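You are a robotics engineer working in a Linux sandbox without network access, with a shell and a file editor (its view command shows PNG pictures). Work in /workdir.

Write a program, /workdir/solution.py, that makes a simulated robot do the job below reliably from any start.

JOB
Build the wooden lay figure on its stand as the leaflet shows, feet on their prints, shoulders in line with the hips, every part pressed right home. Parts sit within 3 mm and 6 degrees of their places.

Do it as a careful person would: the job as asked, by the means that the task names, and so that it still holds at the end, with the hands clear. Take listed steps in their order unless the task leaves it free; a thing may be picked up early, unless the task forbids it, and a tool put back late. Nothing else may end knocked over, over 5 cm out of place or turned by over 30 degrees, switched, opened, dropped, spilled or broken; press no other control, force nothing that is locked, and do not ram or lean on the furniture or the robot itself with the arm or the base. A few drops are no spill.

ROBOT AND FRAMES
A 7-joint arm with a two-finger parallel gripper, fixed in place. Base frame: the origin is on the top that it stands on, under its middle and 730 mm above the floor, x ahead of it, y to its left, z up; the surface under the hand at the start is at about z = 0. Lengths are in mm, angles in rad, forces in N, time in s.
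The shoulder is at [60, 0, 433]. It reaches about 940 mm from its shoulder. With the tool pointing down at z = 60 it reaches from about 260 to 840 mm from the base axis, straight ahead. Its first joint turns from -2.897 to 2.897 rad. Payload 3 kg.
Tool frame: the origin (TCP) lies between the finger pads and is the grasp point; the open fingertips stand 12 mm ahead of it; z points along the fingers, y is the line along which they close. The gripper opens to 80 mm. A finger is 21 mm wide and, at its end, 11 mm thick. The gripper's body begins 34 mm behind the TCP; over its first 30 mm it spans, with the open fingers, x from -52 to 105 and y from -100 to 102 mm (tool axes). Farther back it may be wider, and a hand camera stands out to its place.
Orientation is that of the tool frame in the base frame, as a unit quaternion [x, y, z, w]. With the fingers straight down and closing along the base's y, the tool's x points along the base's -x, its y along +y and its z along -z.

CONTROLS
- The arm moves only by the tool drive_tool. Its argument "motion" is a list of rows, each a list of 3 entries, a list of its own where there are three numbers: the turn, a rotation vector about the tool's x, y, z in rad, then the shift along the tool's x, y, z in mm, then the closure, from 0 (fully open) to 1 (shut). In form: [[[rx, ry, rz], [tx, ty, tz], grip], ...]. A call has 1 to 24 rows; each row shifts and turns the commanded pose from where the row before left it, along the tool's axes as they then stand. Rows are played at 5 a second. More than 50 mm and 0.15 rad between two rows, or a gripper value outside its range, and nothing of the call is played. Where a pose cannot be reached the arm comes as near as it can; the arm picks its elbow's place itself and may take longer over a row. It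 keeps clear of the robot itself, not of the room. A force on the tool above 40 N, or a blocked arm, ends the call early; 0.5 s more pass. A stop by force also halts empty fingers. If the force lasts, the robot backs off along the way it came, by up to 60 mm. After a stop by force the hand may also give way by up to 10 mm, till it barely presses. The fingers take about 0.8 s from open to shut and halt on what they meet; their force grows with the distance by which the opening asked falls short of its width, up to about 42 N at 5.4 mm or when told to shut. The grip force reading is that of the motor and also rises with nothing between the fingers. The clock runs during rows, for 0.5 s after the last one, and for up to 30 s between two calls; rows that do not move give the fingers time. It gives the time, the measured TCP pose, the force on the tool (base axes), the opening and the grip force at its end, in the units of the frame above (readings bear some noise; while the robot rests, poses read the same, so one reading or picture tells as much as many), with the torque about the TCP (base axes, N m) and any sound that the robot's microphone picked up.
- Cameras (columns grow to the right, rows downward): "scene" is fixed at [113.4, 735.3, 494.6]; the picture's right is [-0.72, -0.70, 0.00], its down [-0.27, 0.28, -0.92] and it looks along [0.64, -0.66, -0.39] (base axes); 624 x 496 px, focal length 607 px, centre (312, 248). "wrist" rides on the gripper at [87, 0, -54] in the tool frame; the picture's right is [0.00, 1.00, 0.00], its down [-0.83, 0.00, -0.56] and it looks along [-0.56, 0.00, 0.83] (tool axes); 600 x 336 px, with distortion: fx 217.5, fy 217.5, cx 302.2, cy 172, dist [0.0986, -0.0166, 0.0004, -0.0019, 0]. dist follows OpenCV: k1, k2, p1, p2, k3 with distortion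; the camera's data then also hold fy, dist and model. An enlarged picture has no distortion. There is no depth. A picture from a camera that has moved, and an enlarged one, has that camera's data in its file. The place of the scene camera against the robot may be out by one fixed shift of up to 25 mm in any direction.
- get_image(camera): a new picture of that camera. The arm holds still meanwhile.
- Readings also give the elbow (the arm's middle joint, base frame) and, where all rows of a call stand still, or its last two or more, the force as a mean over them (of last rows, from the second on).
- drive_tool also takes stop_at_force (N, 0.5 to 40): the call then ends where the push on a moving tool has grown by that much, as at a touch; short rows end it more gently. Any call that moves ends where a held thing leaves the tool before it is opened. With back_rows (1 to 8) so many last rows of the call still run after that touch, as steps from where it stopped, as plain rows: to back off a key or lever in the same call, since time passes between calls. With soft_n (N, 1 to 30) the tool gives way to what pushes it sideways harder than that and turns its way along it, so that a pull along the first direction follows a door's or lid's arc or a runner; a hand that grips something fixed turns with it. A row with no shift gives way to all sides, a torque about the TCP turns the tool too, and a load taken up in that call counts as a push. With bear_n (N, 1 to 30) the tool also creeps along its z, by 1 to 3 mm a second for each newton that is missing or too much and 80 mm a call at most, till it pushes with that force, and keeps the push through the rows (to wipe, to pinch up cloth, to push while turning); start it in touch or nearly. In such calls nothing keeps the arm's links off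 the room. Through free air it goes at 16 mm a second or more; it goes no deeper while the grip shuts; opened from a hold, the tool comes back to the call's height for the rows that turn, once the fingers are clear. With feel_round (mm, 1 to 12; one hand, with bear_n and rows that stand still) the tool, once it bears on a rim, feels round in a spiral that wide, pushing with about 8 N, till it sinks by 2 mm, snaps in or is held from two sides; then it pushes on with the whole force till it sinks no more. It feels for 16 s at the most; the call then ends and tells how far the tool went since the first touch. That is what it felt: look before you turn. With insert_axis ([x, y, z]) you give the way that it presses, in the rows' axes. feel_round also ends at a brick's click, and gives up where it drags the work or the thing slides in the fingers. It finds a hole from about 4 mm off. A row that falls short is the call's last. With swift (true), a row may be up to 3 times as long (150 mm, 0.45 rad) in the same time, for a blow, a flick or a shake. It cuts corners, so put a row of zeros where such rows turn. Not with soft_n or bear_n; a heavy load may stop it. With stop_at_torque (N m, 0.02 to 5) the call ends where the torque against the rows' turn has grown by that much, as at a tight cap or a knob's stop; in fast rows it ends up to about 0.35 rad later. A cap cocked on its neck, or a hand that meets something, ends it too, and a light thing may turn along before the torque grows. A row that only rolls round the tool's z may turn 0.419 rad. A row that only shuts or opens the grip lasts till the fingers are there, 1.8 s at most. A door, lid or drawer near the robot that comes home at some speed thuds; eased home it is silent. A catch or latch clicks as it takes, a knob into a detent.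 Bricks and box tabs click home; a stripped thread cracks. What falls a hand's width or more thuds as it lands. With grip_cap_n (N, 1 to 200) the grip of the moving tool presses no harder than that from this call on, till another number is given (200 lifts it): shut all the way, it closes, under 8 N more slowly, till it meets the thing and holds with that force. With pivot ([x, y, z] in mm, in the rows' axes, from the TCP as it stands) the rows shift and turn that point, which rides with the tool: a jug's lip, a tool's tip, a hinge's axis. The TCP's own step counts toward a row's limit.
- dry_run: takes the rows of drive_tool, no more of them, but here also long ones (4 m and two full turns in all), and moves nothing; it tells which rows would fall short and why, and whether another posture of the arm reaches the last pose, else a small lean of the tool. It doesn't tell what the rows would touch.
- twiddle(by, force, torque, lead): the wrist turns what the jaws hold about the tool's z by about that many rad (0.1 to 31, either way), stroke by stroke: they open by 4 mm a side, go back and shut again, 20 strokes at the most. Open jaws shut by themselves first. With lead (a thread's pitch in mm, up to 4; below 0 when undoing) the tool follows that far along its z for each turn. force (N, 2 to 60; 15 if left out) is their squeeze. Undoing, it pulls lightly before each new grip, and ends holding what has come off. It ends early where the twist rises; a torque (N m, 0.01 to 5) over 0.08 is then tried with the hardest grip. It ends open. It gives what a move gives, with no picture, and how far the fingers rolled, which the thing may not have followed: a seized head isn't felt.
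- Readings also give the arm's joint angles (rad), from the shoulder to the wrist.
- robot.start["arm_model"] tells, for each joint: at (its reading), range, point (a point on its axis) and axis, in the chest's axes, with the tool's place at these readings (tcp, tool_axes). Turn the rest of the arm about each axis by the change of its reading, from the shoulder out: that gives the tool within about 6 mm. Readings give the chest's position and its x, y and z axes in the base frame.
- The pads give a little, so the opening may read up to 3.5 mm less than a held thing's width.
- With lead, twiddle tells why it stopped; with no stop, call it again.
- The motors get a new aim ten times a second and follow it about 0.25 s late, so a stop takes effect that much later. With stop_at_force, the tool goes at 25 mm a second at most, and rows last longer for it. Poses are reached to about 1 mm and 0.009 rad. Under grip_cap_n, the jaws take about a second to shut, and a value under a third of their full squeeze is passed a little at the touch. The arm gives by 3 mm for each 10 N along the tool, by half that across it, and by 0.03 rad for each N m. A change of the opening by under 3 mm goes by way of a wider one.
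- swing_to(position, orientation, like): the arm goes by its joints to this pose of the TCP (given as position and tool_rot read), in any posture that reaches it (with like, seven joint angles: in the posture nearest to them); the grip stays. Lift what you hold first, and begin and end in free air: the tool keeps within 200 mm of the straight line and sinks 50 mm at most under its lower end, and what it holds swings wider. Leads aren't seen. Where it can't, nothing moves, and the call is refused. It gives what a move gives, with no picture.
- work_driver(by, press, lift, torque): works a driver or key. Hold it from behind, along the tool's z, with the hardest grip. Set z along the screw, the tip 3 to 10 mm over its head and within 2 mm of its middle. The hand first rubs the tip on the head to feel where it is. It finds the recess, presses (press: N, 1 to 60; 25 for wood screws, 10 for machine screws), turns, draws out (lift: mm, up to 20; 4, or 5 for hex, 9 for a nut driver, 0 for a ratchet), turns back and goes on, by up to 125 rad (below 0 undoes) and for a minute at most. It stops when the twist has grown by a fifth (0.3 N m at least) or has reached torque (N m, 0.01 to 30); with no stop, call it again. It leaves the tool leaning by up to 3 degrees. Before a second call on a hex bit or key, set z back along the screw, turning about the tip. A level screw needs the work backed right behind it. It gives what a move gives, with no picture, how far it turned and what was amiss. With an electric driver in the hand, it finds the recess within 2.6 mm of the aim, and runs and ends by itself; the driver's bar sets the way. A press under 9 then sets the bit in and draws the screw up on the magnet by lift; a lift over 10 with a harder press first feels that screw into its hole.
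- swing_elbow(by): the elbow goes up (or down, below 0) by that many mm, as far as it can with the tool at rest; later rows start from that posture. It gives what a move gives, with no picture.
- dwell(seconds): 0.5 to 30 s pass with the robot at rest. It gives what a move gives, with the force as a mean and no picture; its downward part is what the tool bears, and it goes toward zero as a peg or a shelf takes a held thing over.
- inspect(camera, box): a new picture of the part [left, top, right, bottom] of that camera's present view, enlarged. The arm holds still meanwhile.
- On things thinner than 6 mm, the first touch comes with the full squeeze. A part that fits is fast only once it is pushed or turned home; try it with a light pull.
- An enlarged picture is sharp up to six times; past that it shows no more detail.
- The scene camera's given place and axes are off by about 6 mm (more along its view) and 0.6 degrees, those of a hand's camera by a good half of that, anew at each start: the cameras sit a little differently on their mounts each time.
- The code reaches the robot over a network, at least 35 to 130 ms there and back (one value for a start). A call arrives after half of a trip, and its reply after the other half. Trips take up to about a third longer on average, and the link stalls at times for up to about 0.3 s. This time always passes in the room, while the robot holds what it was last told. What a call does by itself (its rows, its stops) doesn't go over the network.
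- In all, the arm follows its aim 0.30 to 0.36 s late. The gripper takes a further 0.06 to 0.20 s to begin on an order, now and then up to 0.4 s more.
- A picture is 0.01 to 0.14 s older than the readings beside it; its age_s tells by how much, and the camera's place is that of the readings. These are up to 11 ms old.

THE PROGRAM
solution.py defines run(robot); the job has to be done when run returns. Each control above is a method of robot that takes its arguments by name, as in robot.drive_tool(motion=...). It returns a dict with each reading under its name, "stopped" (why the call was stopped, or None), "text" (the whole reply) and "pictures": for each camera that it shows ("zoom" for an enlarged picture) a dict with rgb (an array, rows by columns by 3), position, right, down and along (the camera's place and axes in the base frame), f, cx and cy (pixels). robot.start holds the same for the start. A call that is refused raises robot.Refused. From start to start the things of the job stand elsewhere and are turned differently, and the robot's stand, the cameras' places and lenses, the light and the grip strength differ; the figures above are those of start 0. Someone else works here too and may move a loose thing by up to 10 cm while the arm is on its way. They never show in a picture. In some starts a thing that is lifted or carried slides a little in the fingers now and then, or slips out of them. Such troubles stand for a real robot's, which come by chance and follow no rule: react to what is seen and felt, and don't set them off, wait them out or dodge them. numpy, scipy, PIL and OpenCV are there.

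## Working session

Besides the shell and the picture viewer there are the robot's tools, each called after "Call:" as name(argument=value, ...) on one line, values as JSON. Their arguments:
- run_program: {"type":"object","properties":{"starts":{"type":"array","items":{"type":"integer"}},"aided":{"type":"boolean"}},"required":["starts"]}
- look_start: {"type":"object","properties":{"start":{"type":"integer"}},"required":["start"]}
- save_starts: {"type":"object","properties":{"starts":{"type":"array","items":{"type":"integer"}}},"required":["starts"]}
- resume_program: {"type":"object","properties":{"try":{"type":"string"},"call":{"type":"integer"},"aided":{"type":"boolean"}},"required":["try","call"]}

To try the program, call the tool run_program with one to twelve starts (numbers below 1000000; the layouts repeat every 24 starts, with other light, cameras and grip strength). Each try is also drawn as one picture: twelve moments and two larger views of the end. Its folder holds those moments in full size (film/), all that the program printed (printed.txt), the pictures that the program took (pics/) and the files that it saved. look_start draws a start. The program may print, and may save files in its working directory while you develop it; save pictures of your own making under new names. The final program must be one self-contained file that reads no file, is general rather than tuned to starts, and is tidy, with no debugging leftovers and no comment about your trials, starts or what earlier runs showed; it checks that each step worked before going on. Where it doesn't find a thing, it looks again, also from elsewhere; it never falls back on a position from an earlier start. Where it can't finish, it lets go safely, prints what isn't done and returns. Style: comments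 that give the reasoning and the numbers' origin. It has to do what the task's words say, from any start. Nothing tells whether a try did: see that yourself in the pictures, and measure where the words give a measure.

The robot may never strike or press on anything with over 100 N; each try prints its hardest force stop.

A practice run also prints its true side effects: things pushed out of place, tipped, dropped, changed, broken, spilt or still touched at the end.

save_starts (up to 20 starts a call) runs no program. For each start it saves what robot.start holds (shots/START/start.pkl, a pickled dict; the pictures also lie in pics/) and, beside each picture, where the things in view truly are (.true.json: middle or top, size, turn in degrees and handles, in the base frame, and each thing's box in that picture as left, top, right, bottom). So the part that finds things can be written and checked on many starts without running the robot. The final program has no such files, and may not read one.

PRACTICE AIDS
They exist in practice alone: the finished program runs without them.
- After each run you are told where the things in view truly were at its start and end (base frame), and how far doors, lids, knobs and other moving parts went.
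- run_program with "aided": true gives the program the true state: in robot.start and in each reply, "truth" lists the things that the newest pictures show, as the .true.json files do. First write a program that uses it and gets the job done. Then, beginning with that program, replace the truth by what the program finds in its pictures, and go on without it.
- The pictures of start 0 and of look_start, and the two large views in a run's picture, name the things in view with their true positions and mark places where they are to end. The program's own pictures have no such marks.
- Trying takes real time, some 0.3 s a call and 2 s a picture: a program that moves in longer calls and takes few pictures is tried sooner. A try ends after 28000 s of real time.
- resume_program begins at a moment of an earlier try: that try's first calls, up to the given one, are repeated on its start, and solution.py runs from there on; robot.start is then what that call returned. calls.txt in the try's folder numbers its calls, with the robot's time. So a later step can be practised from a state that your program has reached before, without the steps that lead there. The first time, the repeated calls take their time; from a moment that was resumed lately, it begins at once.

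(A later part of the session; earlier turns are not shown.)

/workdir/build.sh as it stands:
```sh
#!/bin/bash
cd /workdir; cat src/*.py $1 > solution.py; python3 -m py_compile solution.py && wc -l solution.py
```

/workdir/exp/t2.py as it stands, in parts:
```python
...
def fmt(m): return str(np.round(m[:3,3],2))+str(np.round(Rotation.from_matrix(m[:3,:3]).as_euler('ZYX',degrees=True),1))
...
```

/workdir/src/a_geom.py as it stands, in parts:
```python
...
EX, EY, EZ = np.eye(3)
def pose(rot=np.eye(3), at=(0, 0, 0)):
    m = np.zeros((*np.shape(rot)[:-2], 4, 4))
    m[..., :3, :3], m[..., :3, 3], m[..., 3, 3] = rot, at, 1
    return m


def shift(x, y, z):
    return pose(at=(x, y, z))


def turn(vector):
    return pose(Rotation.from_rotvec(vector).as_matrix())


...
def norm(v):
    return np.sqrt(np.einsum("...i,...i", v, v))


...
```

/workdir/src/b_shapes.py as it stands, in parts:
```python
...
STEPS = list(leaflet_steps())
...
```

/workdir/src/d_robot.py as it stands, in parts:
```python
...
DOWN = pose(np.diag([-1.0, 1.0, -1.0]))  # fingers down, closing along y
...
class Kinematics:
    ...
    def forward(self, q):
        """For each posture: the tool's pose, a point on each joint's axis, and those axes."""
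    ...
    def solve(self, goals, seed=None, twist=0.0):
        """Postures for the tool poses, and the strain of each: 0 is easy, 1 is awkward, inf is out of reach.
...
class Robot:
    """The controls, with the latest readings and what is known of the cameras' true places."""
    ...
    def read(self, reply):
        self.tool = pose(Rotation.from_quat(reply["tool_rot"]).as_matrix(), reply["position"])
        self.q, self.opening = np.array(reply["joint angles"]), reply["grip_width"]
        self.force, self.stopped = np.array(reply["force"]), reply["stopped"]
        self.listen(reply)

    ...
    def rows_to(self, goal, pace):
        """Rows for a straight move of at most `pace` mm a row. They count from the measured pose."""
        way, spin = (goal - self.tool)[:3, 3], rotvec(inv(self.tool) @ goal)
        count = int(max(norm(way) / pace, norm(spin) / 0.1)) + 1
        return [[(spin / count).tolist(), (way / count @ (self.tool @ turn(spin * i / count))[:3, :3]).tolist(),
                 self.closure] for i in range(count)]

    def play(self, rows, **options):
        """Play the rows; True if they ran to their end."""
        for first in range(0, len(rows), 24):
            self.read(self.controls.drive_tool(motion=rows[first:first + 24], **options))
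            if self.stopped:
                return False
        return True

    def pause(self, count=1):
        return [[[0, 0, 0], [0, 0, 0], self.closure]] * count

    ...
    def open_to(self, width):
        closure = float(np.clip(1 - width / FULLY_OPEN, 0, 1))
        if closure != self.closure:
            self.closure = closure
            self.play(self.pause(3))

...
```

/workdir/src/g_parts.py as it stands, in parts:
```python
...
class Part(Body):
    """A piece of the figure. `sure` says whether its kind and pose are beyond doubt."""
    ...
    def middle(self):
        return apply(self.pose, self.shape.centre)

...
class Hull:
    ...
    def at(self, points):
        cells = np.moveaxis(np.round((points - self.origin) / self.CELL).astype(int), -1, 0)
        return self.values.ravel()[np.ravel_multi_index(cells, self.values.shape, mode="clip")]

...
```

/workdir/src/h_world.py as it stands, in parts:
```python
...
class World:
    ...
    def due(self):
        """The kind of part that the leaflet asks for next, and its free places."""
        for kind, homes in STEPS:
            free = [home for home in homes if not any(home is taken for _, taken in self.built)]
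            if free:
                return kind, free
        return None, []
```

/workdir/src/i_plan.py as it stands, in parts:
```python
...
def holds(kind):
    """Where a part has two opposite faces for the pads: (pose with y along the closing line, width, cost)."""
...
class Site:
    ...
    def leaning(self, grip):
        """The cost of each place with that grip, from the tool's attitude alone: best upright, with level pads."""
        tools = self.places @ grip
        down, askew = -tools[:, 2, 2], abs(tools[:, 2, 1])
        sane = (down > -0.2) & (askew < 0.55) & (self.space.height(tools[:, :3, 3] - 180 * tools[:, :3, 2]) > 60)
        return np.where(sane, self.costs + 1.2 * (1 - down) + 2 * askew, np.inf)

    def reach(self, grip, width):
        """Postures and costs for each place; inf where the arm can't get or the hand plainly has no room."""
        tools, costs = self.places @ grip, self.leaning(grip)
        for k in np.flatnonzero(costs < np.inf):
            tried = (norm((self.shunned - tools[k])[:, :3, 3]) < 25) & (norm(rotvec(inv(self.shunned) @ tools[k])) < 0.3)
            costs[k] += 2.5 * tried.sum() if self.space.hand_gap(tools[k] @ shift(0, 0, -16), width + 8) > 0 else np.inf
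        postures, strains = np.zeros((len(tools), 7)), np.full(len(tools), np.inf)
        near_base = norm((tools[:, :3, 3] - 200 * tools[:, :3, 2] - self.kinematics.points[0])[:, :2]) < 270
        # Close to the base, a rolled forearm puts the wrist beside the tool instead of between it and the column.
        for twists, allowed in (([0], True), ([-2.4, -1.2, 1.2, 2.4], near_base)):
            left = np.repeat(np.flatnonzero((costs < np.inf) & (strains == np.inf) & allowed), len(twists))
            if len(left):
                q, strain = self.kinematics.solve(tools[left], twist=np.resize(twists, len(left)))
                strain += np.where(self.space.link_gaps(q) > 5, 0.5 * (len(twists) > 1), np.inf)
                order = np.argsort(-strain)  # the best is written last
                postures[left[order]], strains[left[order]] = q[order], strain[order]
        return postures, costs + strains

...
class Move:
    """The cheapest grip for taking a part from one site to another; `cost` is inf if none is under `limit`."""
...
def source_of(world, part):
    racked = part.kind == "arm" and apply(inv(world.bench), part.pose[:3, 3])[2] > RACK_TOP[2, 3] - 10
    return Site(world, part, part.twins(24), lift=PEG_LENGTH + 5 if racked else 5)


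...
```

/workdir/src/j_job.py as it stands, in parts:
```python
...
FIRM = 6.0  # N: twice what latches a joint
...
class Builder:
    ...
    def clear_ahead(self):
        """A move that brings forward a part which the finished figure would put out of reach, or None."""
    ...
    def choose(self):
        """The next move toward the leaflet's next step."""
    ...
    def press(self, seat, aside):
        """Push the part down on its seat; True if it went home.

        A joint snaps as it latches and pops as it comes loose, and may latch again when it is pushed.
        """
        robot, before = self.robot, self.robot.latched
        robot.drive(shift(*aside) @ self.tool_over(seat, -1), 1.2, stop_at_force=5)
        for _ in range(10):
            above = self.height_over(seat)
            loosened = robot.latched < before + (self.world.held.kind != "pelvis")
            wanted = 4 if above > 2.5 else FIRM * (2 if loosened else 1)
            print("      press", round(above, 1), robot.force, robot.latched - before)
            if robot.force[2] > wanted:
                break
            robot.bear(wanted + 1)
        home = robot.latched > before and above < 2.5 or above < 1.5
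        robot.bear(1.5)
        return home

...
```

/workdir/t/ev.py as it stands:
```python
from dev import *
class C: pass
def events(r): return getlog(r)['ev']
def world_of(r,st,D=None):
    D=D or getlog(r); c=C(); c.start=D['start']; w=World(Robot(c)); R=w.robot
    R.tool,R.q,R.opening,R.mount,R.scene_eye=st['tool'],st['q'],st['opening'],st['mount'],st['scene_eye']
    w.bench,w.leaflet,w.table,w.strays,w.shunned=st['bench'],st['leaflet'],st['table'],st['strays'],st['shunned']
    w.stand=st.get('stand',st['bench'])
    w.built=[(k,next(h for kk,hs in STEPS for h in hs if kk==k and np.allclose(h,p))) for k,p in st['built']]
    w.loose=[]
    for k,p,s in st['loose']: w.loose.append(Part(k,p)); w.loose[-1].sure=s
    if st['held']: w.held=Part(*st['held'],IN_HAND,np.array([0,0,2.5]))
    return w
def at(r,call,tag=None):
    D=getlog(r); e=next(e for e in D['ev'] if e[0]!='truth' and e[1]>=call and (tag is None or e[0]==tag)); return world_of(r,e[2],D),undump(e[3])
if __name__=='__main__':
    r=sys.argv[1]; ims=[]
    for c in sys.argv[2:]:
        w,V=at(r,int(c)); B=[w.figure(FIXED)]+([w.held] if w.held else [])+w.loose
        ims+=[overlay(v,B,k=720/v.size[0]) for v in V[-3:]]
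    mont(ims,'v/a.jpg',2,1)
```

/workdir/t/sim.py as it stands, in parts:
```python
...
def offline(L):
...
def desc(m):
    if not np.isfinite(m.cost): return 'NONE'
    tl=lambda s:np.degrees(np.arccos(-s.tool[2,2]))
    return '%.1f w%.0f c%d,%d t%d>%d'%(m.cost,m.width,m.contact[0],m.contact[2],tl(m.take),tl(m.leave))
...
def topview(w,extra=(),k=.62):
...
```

```bash
cd /workdir && grep -v '^$' runs/025_start0/printed.txt | cut -c1-170 | sed -n '/FETCH neck/,$p' | grep -v "measure.*w [0-9.]* $\|refit\|lifted" | head -40;  grep -v '^$' runs/025_start9/printed.txt | cut -c1-170 | sed -n '/FETCH neck/,$p' | grep -v "refit\|lifted" | head -40; grep -v '^$' runs/025_start19/printed.txt | cut -c1-200 | head -50
```

```text
#397 t709 FETCH neck [392.  72.  22.] cost 1.0 w13 c0,7 t12>12 skew 0 to [631. 100. 258.]
#409 t733   mount cost 0.4 tilt 10
#416 t741   measure 0.75 slide [ 3.  -0.2  1.7] [ 0.5  1.1 -0.7] w 12.3 fig 0.46 stand [ 0.8  0.  -0. ] y-0.2
#422 t752     . drive_tool  F [-0.8, 0.2, 3.5] w 12.3 ['heard: snap']
      press -0.1 [-0.8  0.2  3.5] 1
      press -0.2 [-0.1 -0.3  5.5] 1
      press -0.2 [-1.6  0.6  6. ] 1
      press -0.2 [-0.9  0.8  6.9] 1
#428 t760   HOME neck 12 latched 9
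#429 t760   TRUE piece[  0.2  -0.1 242.5] y41.3 t0.0
#429 t760 FETCH head [365. 225.  26.] cost 0.0 w25 c0,2 t0>0 skew 0 to [631. 100. 273.]
#442 t783   mount cost 0.0 tilt 2
#449 t790   measure 0.78 slide [ 0.1 -0.3  0.5] [ 1.1 -1.1 -0.6] w 23.2 fig 0.55 stand [1.  0.1 0. ] y-0.1
#455 t800     . drive_tool stopped in row 12: the force on the tool changed b F [-0.1, 0.3, -0.6] w 23.2 []
      press 4.0 [-0.1  0.3 -0.6] 0
      press 4.2 [-1.  -0.6  2.7] 0
      press 4.2 [-0.7 -0.2  4.2] 0
#462 t807 TROUBLE
Setback: the figure isn't where it was.
#465 t809   mount cost 0.0 tilt 1
#471 t813 TROUBLE
Setback: the figure isn't where it was.
#474 t816   mount cost 0.0 tilt 1
#480 t821 TROUBLE
Setback: the figure isn't where it was.
#483 t823   mount cost 0.1 tilt 2
#489 t828 TROUBLE
Setback: the figure isn't where it was.
#489 t828 END built 12 cpu 142
#451 t788 FETCH neck [481. 395.   4.] cost 5.2 w13 c-6,11 t2>89 skew 0 to [479. 200. 257.]
#465 t823   measure 0.67 slide [ 0.6 -0.4 -2. ] [0.1 0.3 0.8] w 12.7 
#465 t823   mount cost 2.0 tilt 90
#469 t831   measure 0.80 slide [-0.1 -0.5 -1.6] [-0.   0.   0.6] w 12.7 
#472 t834 TROUBLE
Setback: the figure isn't where it was.
#475 t836   measure 0.79 slide [-0.1 -0.5 -1.6] [-0.1  0.   0.7] w 12.7 
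#475 t836   mount cost 1.8 tilt 90
#478 t838   measure 0.80 slide [-0.1 -0.5 -1.7] [-0.  -0.1  0.6] w 12.7 
#481 t840 TROUBLE
Setback: the figure isn't where it was.
#481 t840 END built 11 cpu 190
#14 t21 bench [630.07  99.97  28.96][0. 0. 0.]
#20 t32 leaflet True
#40 t59 survey 32s 13 of 13 strays 0 arm[479  16] arm[402  16] chest[739 193] pelvis[680  -8] thigh[890  72] thigh[819  75] shin[777 267] head[515 -37] shin[579 249] foot[825 297] foot[581 199] waist[
#42 t59 scene True [-16.8  -5.9   1.7]
#42 t59 choose cpu 16
#42 t59 FETCH foot [825. 297.  20.] cost 3.5 w15 c3,8 t23>23 skew 0 to [645. 100.  29.]
#47 t120   refit 0.66 [-0.8  0.  -0.4]
#52 t131   lifted w 12.8
#54 t131   measure 0.61 slide [-0.5 -0.3  1.1] [-2.2 -0.7 -1.2] w 12.8 
#54 t131   mount cost 0.3 tilt 23
#55 t133     . swing_to the held thing left the tool; the commanded pose i F [1.7, 0.3, 0.1] w 0.0 []
#55 t133 TROUBLE
Setback: a swing was stopped (the held thing left the tool; the commanded pose is now the measured one).
#76 t168 survey 13s 13 of 13 strays 0 chest[739 193] pelvis[680  -8] thigh[889  72] thigh[819  75] shin[777 267] head[515 -38] shin[579 249] foot[580 199] waist[280 228] neck[378 243] arm[478  15] arm
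#76 t168 choose cpu 18
#76 t168 FETCH foot [580. 199.  25.] cost 0.6 w15 c-3,5 t12>12 skew 0 to [615. 100.  29.]
#81 t205   refit 0.71 [-0.4  0.8 -0.3]
#86 t216   lifted w 14.4
#88 t216   measure 0.73 slide [-0.6 -0.3  1.2] [-0.  -0.8  1.8] w 14.4 
#88 t216   mount cost 0.2 tilt 13
#91 t220   measure 0.70 slide [-1.2 -0.4  1.5] [-0.  -0.3  1.5] w 14.4 
#94 t224   measure 0.67 slide [-1.3 -0.4  1.5] [-0.  -0.6  1.3] w 14.4 fig 0.60 stand [-0.8  0.2 -0.7] y-0.0
#100 t233     . drive_tool  F [-0.6, -1.0, 0.4] w 14.4 ['heard: snap']
      press -0.4 [-0.6 -1.   0.4] 1
      press -0.3 [-1.3 -0.4  5.4] 1
      press -0.3 [-3.1 -1.4  7.7] 1
#105 t242   HOME foot 1 latched 1
#106 t242   TRUE foot[-13.9   9.9  14.9] y0.1 t0.0
#106 t242 TROUBLE
Setback: the foot can't be gripped.
#128 t295 survey 10s 12 of 12 strays 0 chest[739 193] pelvis[679  -8] thigh[889  72] thigh[818  75] shin[777 267] head[515 -37] shin[579 249] waist[280 228] neck[378 243] foot_[889 194] arm[478  15] a
#128 t295 TROUBLE
Setback: the foot can't be gripped.
#149 t349 survey 9s 12 of 12 strays 0 chest[739 193] pelvis[680  -8] thigh[889  72] thigh[819  75] shin[777 267] head[515 -38] shin[579 249] waist[280 228] neck[378 243] foot_[889 193] arm[478  16] ar
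#149 t349 TROUBLE
Setback: the foot can't be gripped.
#149 t349 END built 1 cpu 165
```

```bash
cd /workdir && cat > exp/r1.py <<'E'

np.set_printoptions(suppress=True, precision=1, linewidth=170)
def run(c):
    r=Robot.__new__(Robot); r.controls=c; r.latched=0; r.closure=1.0
    r.read(c.dwell(seconds=.5)); T0=r.tool.copy()
    def show(tag):
        rep=c.get_image(camera='scene'); T=rep['truth']
        print(tag,(r.tool-T0)[:3,3],r.force,r.latched,r.opening,' '.join('%s%d,%d,%s/%d'%(u['name'].split()[-1][:2],u['centre'][0]-630,u['centre'][1]-100,u['foot_top_z'],u['tilt']) for u in T if any(k in u['name'] for k in('head','neck','pelvis'))),r.stopped or '')
    def d(x,y,z): r.play(r.rows_to(shift(x,y,z)@r.tool,1.)+r.pause(3)); show((x,y,z))
    show('start'); d(0,0,-8)
    for i in range(16):
        d(0,0,-1.5)
        if r.force[2]>22 or r.latched: break
    d(0,0,-1.5)
    while r.force[2]>3: d(0,0,2)
    r.open_to(50); show('open'); d(0,0,45)
    c.inspect(camera='scene',box=[250,100,354,183])
    print('\n'*2500)
E
./build.sh exp/r1.py; sed -n 448,457p runs/025_start0/calls.txt
```

```text
1915 solution.py
448 790.6 s inspect
449 792.4 s drive_tool
450 793.5 s drive_tool
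451 794.7 s drive_tool
452 795.9 s drive_tool
453 797.0 s drive_tool
454 800.0 s drive_tool
455 801.4 s drive_tool
456 802.5 s drive_tool
457 803.7 s drive_tool
```

Call:
resume_program(try="025_start0", call=454, aided=true)

```text
start 0: the program ran to its end; ended at 841 s after 39 calls; force stops 0; side effects: none; picture: runs/026_start0/film.png
truly, at the start (base frame, mm): wooden pelvis middle [754.0, 234.0, 27.0], turned 65.0 degrees; wooden arm middle [402.0, 15.0, 73.0], turned -180.0 degrees; wooden arm middle [478.0, 15.0, 73.0], turned 0.0 degrees; wooden foot middle [758.0, -22.0, 23.0], turned 158.0 degrees; wooden shin middle [678.0, 221.0, 41.0], turned -148.0 degrees; wooden thigh middle [784.0, 130.0, 45.0], turned 125.0 degrees; wooden foot middle [735.0, 92.0, 23.0], turned 71.0 degrees; wooden shin middle [573.0, 302.0, 33.0], turned -60.0 degrees; wooden thigh middle [641.0, 268.0, 45.0], turned 131.0 degrees; waist ball middle [439.0, 60.0, 22.0], turned -40.0 degrees; wooden chest middle [501.0, 203.0, 35.0], turned -27.0 degrees; neck piece middle [392.0, 72.0, 21.0], turned -83.0 degrees; egg-shaped head middle [872.0, 150.0, 25.0], turned 70.0 degrees; figure stand middle [630.0, 100.0, 23.0], turned 180.0 degrees; lay figure work mat middle [630.0, 110.0, 59.0], turned -180.0 degrees; lay figure leaflet middle [559.0, -201.0, 133.0], turned 178.0 degrees
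truly, at the end (base frame, mm): wooden pelvis middle [631.0, 100.0, 187.0], turned 0.0 degrees; wooden arm middle [593.0, 100.0, 213.0], turned -180.0 degrees; wooden arm middle [669.0, 101.0, 213.0], turned 1.0 degrees; wooden foot middle [617.0, 110.0, 43.0], turned 179.0 degrees; wooden shin middle [616.0, 100.0, 81.0], turned -51.0 degrees; wooden thigh middle [646.0, 100.0, 141.0], turned -86.0 degrees; wooden foot middle [645.0, 110.0, 43.0], turned -179.0 degrees; wooden shin middle [645.0, 100.0, 81.0], turned -173.0 degrees; wooden thigh middle [616.0, 100.0, 141.0], turned 9.0 degrees; waist ball middle [631.0, 100.0, 210.0], turned -132.0 degrees; wooden chest middle [631.0, 100.0, 241.0], turned 0.0 degrees; neck piece middle [646.0, 101.0, 271.0], turned -142.0 degrees; egg-shaped head middle [477.0, 102.0, 20.0], turned 86.0 degrees; figure stand middle [631.0, 100.0, 23.0], turned 180.0 degrees; lay figure work mat middle [630.0, 110.0, 59.0], turned -180.0 degrees; lay figure leaflet middle [559.0, -201.0, 133.0], turned 178.0 degrees
```

```bash
cd /workdir; grep -v '^$' runs/026_start0/printed.txt | cut -c1-220; ./py t/ev.py 025_start9 472
```

```text
start [0. 0. 0.] [-0.5 -0.6  1.8] 0 23.1 pe1,0,[168.0, 206.0]/0 pi16,2,[255.0, 283.0]/68 he0,0,[272.0, 307.0]/2 
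(0, 0, -8) [ 0.6 -0.2 -4.5] [-1.   0.   7.7] 0 23.1 pe3,1,[168.0, 207.0]/2 pi20,2,[255.0, 288.0]/44 he1,-1,[267.0, 302.0]/1 
(0, 0, -1.5) [ 0.3  0.  -4.6] [-1.8 -0.2  9.2] 0 23.1 pe3,1,[168.0, 207.0]/2 pi20,2,[256.0, 289.0]/41 he1,0,[267.0, 302.0]/1 
(0, 0, -1.5) [ 0.9  0.  -4.7] [-2.5 -0.6 12.7] 0 23.1 pe3,1,[168.0, 207.0]/2 pi21,2,[256.0, 289.0]/41 he1,0,[267.0, 302.0]/1 
(0, 0, -1.5) [ 1.3  0.1 -4.5] [-1.6 -1.  15.3] 0 23.1 pe3,1,[168.0, 207.0]/2 pi21,2,[256.0, 289.0]/41 he2,0,[267.0, 302.0]/1 
(0, 0, -1.5) [ 1.1 -0.2 -4.6] [-3.   0.5 15.9] 0 23.1 pe4,1,[168.0, 207.0]/1 pi21,2,[256.0, 289.0]/40 he2,0,[267.0, 302.0]/1 
(0, 0, -1.5) [ 2.3  0.  -4.9] [-2.5 -0.7 20.7] 0 23.1 pe4,1,[168.0, 207.0]/2 pi22,2,[256.0, 289.0]/41 he2,0,[267.0, 302.0]/1 
(0, 0, -1.5) [ 2.7 -0.2 -4.9] [-2.3 -0.6 22.9] 0 23.1 pe4,1,[168.0, 207.0]/2 pi22,2,[256.0, 289.0]/41 he3,0,[267.0, 302.0]/1 
(0, 0, -1.5) [ 2.7  0.4 -5. ] [-3.6  0.1 23.6] 0 23.1 pe4,1,[168.0, 207.0]/2 pi22,2,[256.0, 289.0]/40 he3,0,[267.0, 302.0]/1 
(0, 0, 2) [ 2.5 -0.4 -5. ] [-1.8  0.2 21.8] 0 23.1 pe4,1,[168.0, 207.0]/2 pi22,2,[256.0, 290.0]/40 he3,-1,[267.0, 302.0]/1 
(0, 0, 2) [ 1.9 -0.3 -4.9] [-3.2 -0.1 16.8] 0 23.1 pe4,1,[168.0, 207.0]/2 pi21,2,[257.0, 290.0]/40 he2,-1,[267.0, 302.0]/1 
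(0, 0, 2) [ 1.8 -0.2 -4.8] [-2.3 -0.2 13.7] 0 23.1 pe4,1,[168.0, 207.0]/2 pi21,2,[257.0, 290.0]/40 he2,-1,[267.0, 302.0]/1 
(0, 0, 2) [ 0.4 -0.3 -4.4] [-3.   0.5 10.1] 0 23.1 pe3,1,[168.0, 207.0]/1 pi20,2,[257.0, 290.0]/40 he1,-1,[267.0, 302.0]/1 
(0, 0, 2) [ 0.6 -0.8 -4.3] [-0.8 -0.5  8.2] 0 23.1 pe3,1,[168.0, 207.0]/2 pi20,1,[257.0, 290.0]/40 he1,-1,[267.0, 302.0]/1 
(0, 0, 2) [ 0.3 -0.2 -4.1] [-0.4  0.1  4.7] 0 23.1 pe3,1,[168.0, 208.0]/2 pi20,2,[257.0, 290.0]/40 he1,-1,[268.0, 302.0]/1 
(0, 0, 2) [ 0.  -0.7 -4.1] [-1.8  0.3  0. ] 0 23.1 pe2,0,[168.0, 208.0]/2 pi20,2,[258.0, 291.0]/39 he0,-1,[268.0, 303.0]/1 
open [ 0.  -0.7 -4.1] [0.1 0.1 0.6] 0 49.9 pe1,0,[168.0, 206.0]/0 pi16,1,[255.0, 286.0]/56 he-154,-2,[1.0, 39.0]/86 
(0, 0, 45) [ 1.  -0.1 41.8] [0.  0.4 0.6] 0 49.9 pe1,0,[168.0, 206.0]/0 pi16,1,[255.0, 286.0]/57 he-153,2,[2.0, 38.0]/84 
```

View /workdir/v/a.jpg

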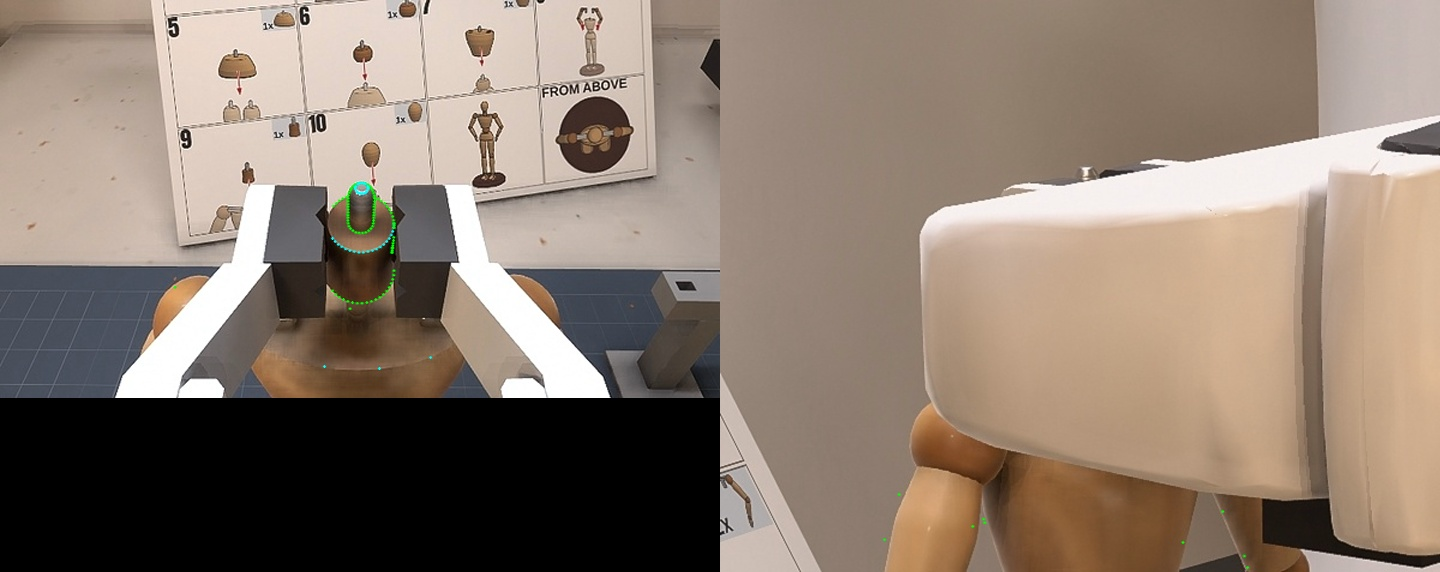

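```bash
cd /workdir && ./py - <<'E'
from t.edit import *
f='src/j_job.py'
sub(f,"""            wanted = 4 if above > 2.5 else FIRM * (2 if loosened else 1)
""","""            wanted = 4 if above > 7 else 24 if above > 2 else FIRM * (2 if loosened else 1)
""")
sub(f,"for _ in range(10):","for _ in range(14):")
sub(f,'(self.world.held.kind != "pelvis")','(self.world.held.kind not in ("pelvis", "arm"))')
E
cp exp/t2.py exp/t3.py; cat >> exp/t3.py <<'E'
MOST_SETBACKS=1
STEPS[:]=[("neck",[shift(14.4,0,0)]),("head",[shift(14.4,0,16)])]+[s for s in STEPS if s[0] not in("neck","head")]
_due=World.due
World.due=lambda w:_due(w) if len(w.built)<2 else (None,[])
Builder.clear_ahead=lambda b:None
E
./build.sh exp/t3.py
```

```text
1977 solution.py
```

Call:
run_program(starts=[21], aided=true)

```text
start 21: the program ran to its end; ended at 231 s after 121 calls; force stops 0; side effects: none; picture: runs/027_start21/film.png
truly, at the start (base frame, mm): wooden pelvis middle [531.0, -432.0, 27.0], turned 140.0 degrees; wooden arm middle [260.0, -238.0, 73.0], turned 135.0 degrees; wooden arm middle [313.0, -292.0, 73.0], turned -45.0 degrees; wooden foot middle [520.0, -246.0, 23.0], turned 59.0 degrees; wooden shin middle [603.0, -362.0, 41.0], turned -154.0 degrees; wooden thigh middle [605.0, -305.0, 45.0], turned 146.0 degrees; wooden foot middle [584.0, -603.0, 23.0], turned 171.0 degrees; wooden shin middle [355.0, -414.0, 41.0], turned 66.0 degrees; wooden thigh middle [317.0, -362.0, 45.0], turned -65.0 degrees; waist ball middle [407.0, -266.0, 22.0], turned -49.0 degrees; wooden chest middle [658.0, -441.0, 35.0], turned 104.0 degrees; neck piece middle [328.0, -254.0, 21.0], turned -79.0 degrees; egg-shaped head middle [591.0, -249.0, 25.0], turned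 -126.0 degrees; figure stand middle [481.0, -339.0, 23.0], turned 135.0 degrees; lay figure work mat middle [488.0, -332.0, 59.0], turned 135.0 degrees; lay figure leaflet middle [214.0, -509.0, 133.0], turned 141.0 degrees
truly, at the end (base frame, mm): wooden pelvis middle [531.0, -432.0, 27.0], turned 140.0 degrees; wooden arm middle [260.0, -238.0, 73.0], turned 135.0 degrees; wooden arm middle [313.0, -292.0, 73.0], turned -45.0 degrees; wooden foot middle [520.0, -246.0, 23.0], turned 59.0 degrees; wooden shin middle [603.0, -362.0, 41.0], turned -154.0 degrees; wooden thigh middle [605.0, -305.0, 45.0], turned 146.0 degrees; wooden foot middle [584.0, -603.0, 23.0], turned 171.0 degrees; wooden shin middle [355.0, -414.0, 41.0], turned 66.0 degrees; wooden thigh middle [317.0, -362.0, 45.0], turned -65.0 degrees; waist ball middle [407.0, -266.0, 22.0], turned -49.0 degrees; wooden chest middle [658.0, -441.0, 35.0], turned 104.0 degrees; neck piece middle [491.0, -350.0, 41.0], turned -133.0 degrees; egg-shaped head middle [492.0, -350.0, 61.0], turned 128.0 degrees; figure stand middle [481.0, -339.0, 23.0], turned 135.0 degrees; lay figure work mat middle [488.0, -332.0, 59.0], turned 135.0 degrees; lay figure leaflet middle [214.0, -509.0, 133.0], turned 141.0 degrees
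```

```bash
cd /workdir; grep -v '^$' runs/027_start21/printed.txt | cut -c1-170 | tail -42
```

```text
#18 t26 bench [ 480.92 -339.08   28.71][-44.9   0.    0. ]
#26 t43 leaflet True
#52 t107 survey 46s 13 of 13 strays 0 chest[ 658 -441] pelvis[ 531 -432] thigh[ 605 -306] thigh[ 317 -362] head[ 591 -249] shin[ 602 -362] shin[ 355 -414] foot[ 584 -603]
#54 t107 scene True [ -1.4 -10.2   4.5]
#54 t107 FETCH neck [ 329. -255.   22.] cost 2.7 w13 c-3,8 t44>45 skew 0 to [ 491. -350.   29.]
#59 t136   refit 0.86 [-0.3  0.4 -0.3]
#65 t149   lifted w 12.8
#67 t149   measure 0.81 slide [-0.   0.2  0.3] [-0.   2.2 -0.1] w 12.8 
#67 t149   mount cost 0.7 tilt 43
#70 t153   measure 0.74 slide [-0.5  0.2  0.7] [ 0.1  2.4 -0.2] w 12.8 
#73 t157   measure 0.75 slide [-0.2  0.1  0.5] [ 0.1  2.1 -0.2] w 12.8 fig 0.51 stand [ 0.2  0.6 -0.7] y-0.1
      press -0.2 [-0.2  0.3  2.5] 0
      press -0.3 [-1.3  1.7  6.3] 0
      press -0.3 [-3.6  2.4 13.2] 0
#84 t176   HOME neck 1 latched 0
#85 t176   TRUE piece[14.2 -0.4 13.2] y92.0 t0.0
#85 t176 FETCH head [ 591. -249.   26.] cost 0.1 w25 c0,2 t3>0 skew 0 to [ 491. -349.   44.]
#90 t187   refit 0.87 [ 0.5 -0.1  0.1]
#98 t201   lifted w 23.3
#100 t201   measure 0.79 slide [-1.   0.2  1. ] [-1.4  1.  -0.4] w 23.3 
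#100 t201   mount cost 0.1 tilt 2
#103 t205   measure 0.83 slide [-1.   0.2  0.9] [-1.3  1.9 -0.9] w 23.3 
#106 t209   measure 0.78 slide [-1.   0.2  1.2] [-1.3 -0.2 -1. ] w 23.1 fig 0.72 stand [ 0.6  0.6 -0.7] y0.1
#112 t218     . drive_tool stopped in row 12: the force on the tool changed b F [-0.3, 0.8, 1.8] w 23.1 []
      press 4.8 [-0.3  0.8  1.8] 0
      press 4.8 [ 0.5 -1.2  3.5] 0
      press 2.6 [-1.   0.7  4. ] 0
#115 t222     . drive_tool  F [-0.1, 1.5, 5.2] w 23.1 ['heard: snap']
      press 0.2 [-0.1  1.5  5.2] 1
      press -0.0 [-0.5 -0.4  3.3] 1
      press -0.2 [-0.8  1.3  6.5] 1
#120 t231   HOME head 2 latched 1
#121 t231   TRUE head[15.1 -0.3 33.1] y-7.2 t0.0
#121 t231 END built 2 cpu 66
```

```bash
cd /workdir && cat > t/f.py <<'E'
from t.ev import *
from t.sim import desc, topview
w,V=at('025_start19',128,'survey'); p=[p for p in w.loose if p.kind=='foot'][0]; print(fmt(p.pose),p.pose,p.sure,p.middle())
src=source_of(w,p)
for (hold,width,cost) in holds('foot'):
    o=[]
    for tilt in Move.TILTS:
        g=hold@turn(tilt*EY); l=src.leaning(g).min()
        if l<np.inf:
            q,c=src.reach(g,width); o.append('%d:%.1f/%.1f'%(np.degrees(tilt),l,c.min()))
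    print(width,np.round((p.pose@hold)[:3,1],2),o)
cv2.imwrite('v/a.jpg',topview(w))
E
./py t/f.py
```

```text
[901.73 206.12  17.67][  55.1    88.54 -135.22] [[  0.01   0.18  -0.98 901.73]
 [  0.02  -0.98  -0.18 206.12]
 [ -1.    -0.02  -0.02  17.67]
 [  0.     0.     0.     1.  ]] True [888.79 193.63  17.22]
15.1 [ 0.18 -0.98 -0.02] ['-24:0.8/inf', '-35:0.6/inf', '-45:0.4/inf', '-57:0.2/inf', '-70:0.1/inf', '-90:0.0/inf', '-105:0.1/inf', '-119:0.2/inf']
15.1 [ 0.15 -0.86  0.48] ['-24:1.8/inf', '-35:1.6/inf', '-45:1.4/inf', '-57:1.3/inf', '-70:1.2/inf', '-90:1.1/inf', '-105:1.1/inf', '-119:1.2/inf']
15.1 [ 0.08 -0.51  0.86] []
15.1 [-0.01 -0.02  1.  ] []
15.1 [-0.1   0.47  0.87] []
15.1 [-0.16  0.84  0.52] ['24:1.8/inf', '35:1.7/inf', '45:1.5/inf', '57:1.4/inf', '70:1.3/inf', '90:1.2/inf', '105:1.2/inf', '119:1.3/inf']
15.1 [-0.18  0.98  0.02] ['24:0.8/inf', '35:0.6/inf', '45:0.4/inf', '57:0.2/inf', '70:0.1/inf', '90:0.0/inf', '105:0.1/inf', '119:0.2/inf']
15.1 [-0.15  0.86 -0.48] ['24:1.8/inf', '35:1.6/inf', '45:1.4/inf', '57:1.3/inf', '70:1.2/inf', '90:1.1/inf', '105:1.1/inf', '119:1.2/inf']
15.1 [-0.08  0.51 -0.86] []
15.1 [ 0.01  0.02 -1.  ] []
15.1 [ 0.1  -0.47 -0.87] []
15.1 [ 0.16 -0.84 -0.52] ['-24:1.8/inf', '-35:1.7/inf', '-45:1.5/inf', '-57:1.4/inf', '-70:1.3/inf', '-90:1.2/inf', '-105:1.2/inf', '-119:1.3/inf']
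5 [ 0.18 -0.98 -0.02] ['-24:0.8/inf', '-35:0.6/inf', '-45:0.4/inf', '-57:0.2/inf', '-70:0.1/inf', '-90:0.0/inf', '-105:0.1/inf', '-119:0.2/inf']
5 [ 0.15 -0.86  0.48] ['-24:1.8/inf', '-35:1.6/inf', '-45:1.4/inf', '-57:1.3/inf', '-70:1.2/inf', '-90:1.1/inf', '-105:1.1/inf', '-119:1.2/inf']
5 [ 0.08 -0.51  0.86] []
5 [-0.01 -0.02  1.  ] []
5 [-0.1   0.47  0.87] []
5 [-0.16  0.84  0.52] ['24:1.8/inf', '35:1.7/inf', '45:1.5/inf', '57:1.4/inf', '70:1.3/inf', '90:1.2/inf', '105:1.2/inf', '119:1.3/inf']
5 [-0.18  0.98  0.02] ['24:0.8/inf', '35:0.6/inf', '45:0.4/inf', '57:0.2/inf', '70:0.1/inf', '90:0.0/inf', '105:0.1/inf', '119:0.2/inf']
5 [-0.15  0.86 -0.48] ['24:1.8/inf', '35:1.6/inf', '45:1.4/inf', '57:1.3/inf', '70:1.2/inf', '90:1.1/inf', '105:1.1/inf', '119:1.2/inf']
5 [-0.08  0.51 -0.86] []
5 [ 0.01  0.02 -1.  ] []
5 [ 0.1  -0.47 -0.87] []
5 [ 0.16 -0.84 -0.52] ['-24:1.8/inf', '-35:1.7/inf', '-45:1.5/inf', '-57:1.4/inf', '-70:1.3/inf', '-90:1.2/inf', '-105:1.2/inf', '-119:1.3/inf']
```

```bash
cd /workdir && cat > t/f.py <<'E'
from t.ev import *
from t.sim import desc, topview
w,V=at('025_start19',128,'survey'); K=w.robot.kinematics; print(K.low,K.high,K.points)
for r in (860,880,890,900,910,920):
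    o=[]
    for t in (20,30,45,55,66,75):
        T=shift(r,0,18)@turn(-np.radians(t)*EY)@DOWN
        q,s=K.solve(T); tools,points,axes=K.forward(q)
        rates = np.concatenate([np.cross(axes, tools[:, None, :3, 3] - points) / 300, axes], 2)
        ag=np.sqrt(np.linalg.eigvalsh(rates.swapaxes(1,2)@rates)[0,0])
        o.append('%d: miss%.0f ag%.2f q4 %.2f s%.1f'%(t,norm((tools[0]-T)[:3,3]),ag,q[0,3],s[0]))
    print(r,' | '.join(o))
E
./py t/f.py
```

```text
[-2.81 -1.68 -2.81  0.15 -2.81 -0.53 -3.6 ] [2.81 1.68 2.81 2.99 2.81 3.07 2.03] [[ 60.    0.1 432.9]
 [ 60.    0.1 432.9]
 [ 25.7  -9.6 746.9]
 [107.3 -17.7 755.6]
 [395.7 -34.3 489.5]
 [395.7 -34.3 489.5]
 [483.7 -37.6 382.5]]
860 20: miss0 ag0.24 q4 1.01 s0.2 | 30: miss0 ag0.30 q4 1.13 s0.0 | 45: miss0 ag0.27 q4 1.15 s0.3 | 55: miss0 ag0.25 q4 1.07 s0.7 | 66: miss19 ag0.22 q4 0.94 sinf | 75: miss46 ag0.23 q4 0.99 sinf
880 20: miss0 ag0.13 q4 0.76 s0.9 | 30: miss0 ag0.22 q4 0.95 s0.5 | 45: miss0 ag0.25 q4 0.99 s0.5 | 55: miss0 ag0.20 q4 0.88 s1.0 | 66: miss16 ag0.20 q4 0.90 sinf | 75: miss38 ag0.22 q4 0.95 sinf
890 20: miss2 ag0.01 q4 0.45 sinf | 30: miss0 ag0.17 q4 0.83 s0.8 | 45: miss0 ag0.20 q4 0.88 s0.8 | 55: miss3 ag0.16 q4 0.80 sinf | 66: miss23 ag0.19 q4 0.89 sinf | 75: miss39 ag0.21 q4 0.93 sinf
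900 20: miss70 ag0.07 q4 0.31 sinf | 30: miss0 ag0.08 q4 0.63 s1.3 | 45: miss0 ag0.13 q4 0.74 s1.2 | 55: miss10 ag0.15 q4 0.78 sinf | 66: miss31 ag0.18 q4 0.87 sinf | 75: miss42 ag0.21 q4 0.92 sinf
910 20: miss20 ag0.01 q4 0.45 sinf | 30: miss154 ag0.11 q4 0.23 sinf | 45: miss6 ag0.10 q4 0.67 sinf | 55: miss17 ag0.14 q4 0.76 sinf | 66: miss40 ag0.18 q4 0.86 sinf | 75: miss48 ag0.20 q4 0.91 sinf
920 20: miss29 ag0.01 q4 0.45 sinf | 30: miss17 ag0.02 q4 0.51 sinf | 45: miss181 ag0.07 q4 0.32 sinf | 55: miss24 ag0.13 q4 0.74 sinf | 66: miss48 ag0.15 q4 0.79 sinf | 75: miss55 ag0.20 q4 0.90 sinf
```

```bash
cd /workdir && ./py - <<'E'
from t.edit import *
f='src/i_plan.py'
sub(f,"""        postures, strains = np.zeros((len(tools), 7)), np.full(len(tools), np.inf)
""","""        postures, strains = np.zeros((len(tools), 7)), np.full(len(tools), np.inf)
        far = norm(tools[:, :3, 3] - self.kinematics.points[0]) > 900
        tools[far] = tools[far] @ shift(0, 0, -10)  # at the end of the arm's reach, the fingertips may just do
""")
E
ls t/*.pkl; cat > t/sim2.py <<'E'
from t.sim import *
def play(w,verbose=True):
    b=Builder.__new__(Builder); b.world=w; b.robot=w.robot; b.looked_ahead=False; o=[]
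    for n in range(22):
        kind,homes=w.due()
        if not kind: break
        if not any(p.kind==kind for p in w.loose): o.append(kind+' missing'); w.built.append((kind,homes[0])); continue
        t=time.time()
        try: m=b.clear_ahead() or b.choose()
        except Trouble as e:
            p=next(p for p in w.loose if p.kind==kind); o.append('**FAIL %s@%s (%.0fs)'%(kind,np.round(p.middle()[:2]).astype(int),time.time()-t)); w.loose.remove(p); w.built.append((kind,homes[0])); continue
        h=min(homes,key=lambda h:norm((w.stand@h-m.leave.place)[:3,3])); home=m.part.kind==kind and norm((w.stand@h-m.leave.place)[:3,3])<1
        if m.cost>3 or not home: o.append('%s%s@%s %s (%.0fs)'%('' if home else 'PARK ',m.part.kind,np.round(m.part.middle()[:2]).astype(int),desc(m),time.time()-t))
        w.loose.remove(m.part)
        if home: w.built.append((kind,h))
        else: w.loose.append(Part(m.part.kind,m.leave.place))
    return o
if __name__=='__main__':
  for L in map(int,sys.argv[1:]):
    t0=time.time(); o=play(offline(L)); print(L,'%.0fs'%(time.time()-t0),' | '.join(o),flush=True)
E
cat > t/f.py <<'E'
from t.ev import *
from t.sim2 import *
w,V=at('025_start19',128,'survey'); print(play(w))
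E
export OMP_NUM_THREADS=1; ./py t/f.py; (./py t/sim2.py 0 2 4 6 8 10 12 14 16 18 20 22 > v/s0.txt 2>&1 &  ./py t/sim2.py 1 3 5 7 9 11 13 15 17 19 21 23 > v/s1.txt 2>&1 &) ; sleep 1
```

```text
t/parts1.pkl
t/parts14.pkl
t/parts15.pkl
t/parts17.pkl
t/parts2.pkl
t/parts23.pkl
t/parts4.pkl
t/parts7.pkl
t/parts8.pkl
t/parts9.pkl
t/plate.pkl
['PARK foot@[889 194] 9.3 w15 c3,11 t33>32 (25s)', 'PARK foot@[486 195] 5.4 w15 c6,10 t19>19 (14s)', 'PARK foot@[471 105] 5.3 w15 c6,10 t19>19 (10s)', 'PARK foot@[471 210] 4.0 w15 c6,7 t0>0 (8s)', 'PARK foot@[486 105] 4.0 w15 c6,7 t0>0 (5s)', 'PARK foot@[471 210] 4.0 w15 c-6,7 t0>0 (10s)', 'PARK foot@[486 105] 4.0 w15 c-6,7 t0>0 (11s)', 'PARK foot@[471 210] 4.0 w15 c-6,7 t0>0 (12s)', 'PARK foot@[486 105] 4.0 w15 c-6,7 t0>0 (12s)', 'PARK foot@[471 210] 4.0 w15 c-6,7 t0>0 (11s)', 'PARK foot@[486 105] 4.0 w15 c-6,7 t0>0 (13s)', 'PARK foot@[471 210] 4.0 w15 c-6,7 t0>0 (12s)', 'PARK foot@[486 105] 4.0 w15 c-6,7 t0>0 (13s)', 'PARK foot@[471 210] 4.0 w15 c-6,7 t0>0 (13s)', 'PARK foot@[486 105] 4.0 w15 c-6,7 t0>0 (12s)', 'PARK foot@[471 210] 4.0 w15 c-6,7 t0>0 (10s)', 'PARK foot@[486 105] 4.0 w15 c-6,7 t0>0 (10s)', 'PARK foot@[471 210] 4.0 w15 c-6,7 t0>0 (10s)', 'PARK foot@[486 105] 4.0 w15 c-6,7 t0>0 (11s)', 'PARK foot@[471 210] 4.0 w15 c-6,7 t0>0 (12s)', 'PARK foot@[486 105] 4.0 w15 c-6,7 t0>0 (12s)', 'PARK foot@[471 210] 4.0 w15 c-6,7 t0>0 (11s)']
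```

```bash
cd /workdir; ls; ls v | head -50; cat v/s0.txt v/s1.txt | cut -c1-200; ps aux | grep sim2 | head
```

```text
__pycache__
build.sh
dev.py
exp
ml.py
mont.py
mount10.npy
mount9.npy
pics
py
runs
shots
solution.py
src
start0
t
t_arm.py
t_bias.py
t_cal.py
t_cal2.py
t_prof.py
t_rect.py
t_shape.py
v
a.jpg
b.jpg
s0.txt
s1.txt
scene0.jpg
scene1.jpg
wrist0.jpg
wrist1.jpg
agent     5327  0.0  0.0   4320  2640 ?        S    12:11   0:00 grep sim2
```

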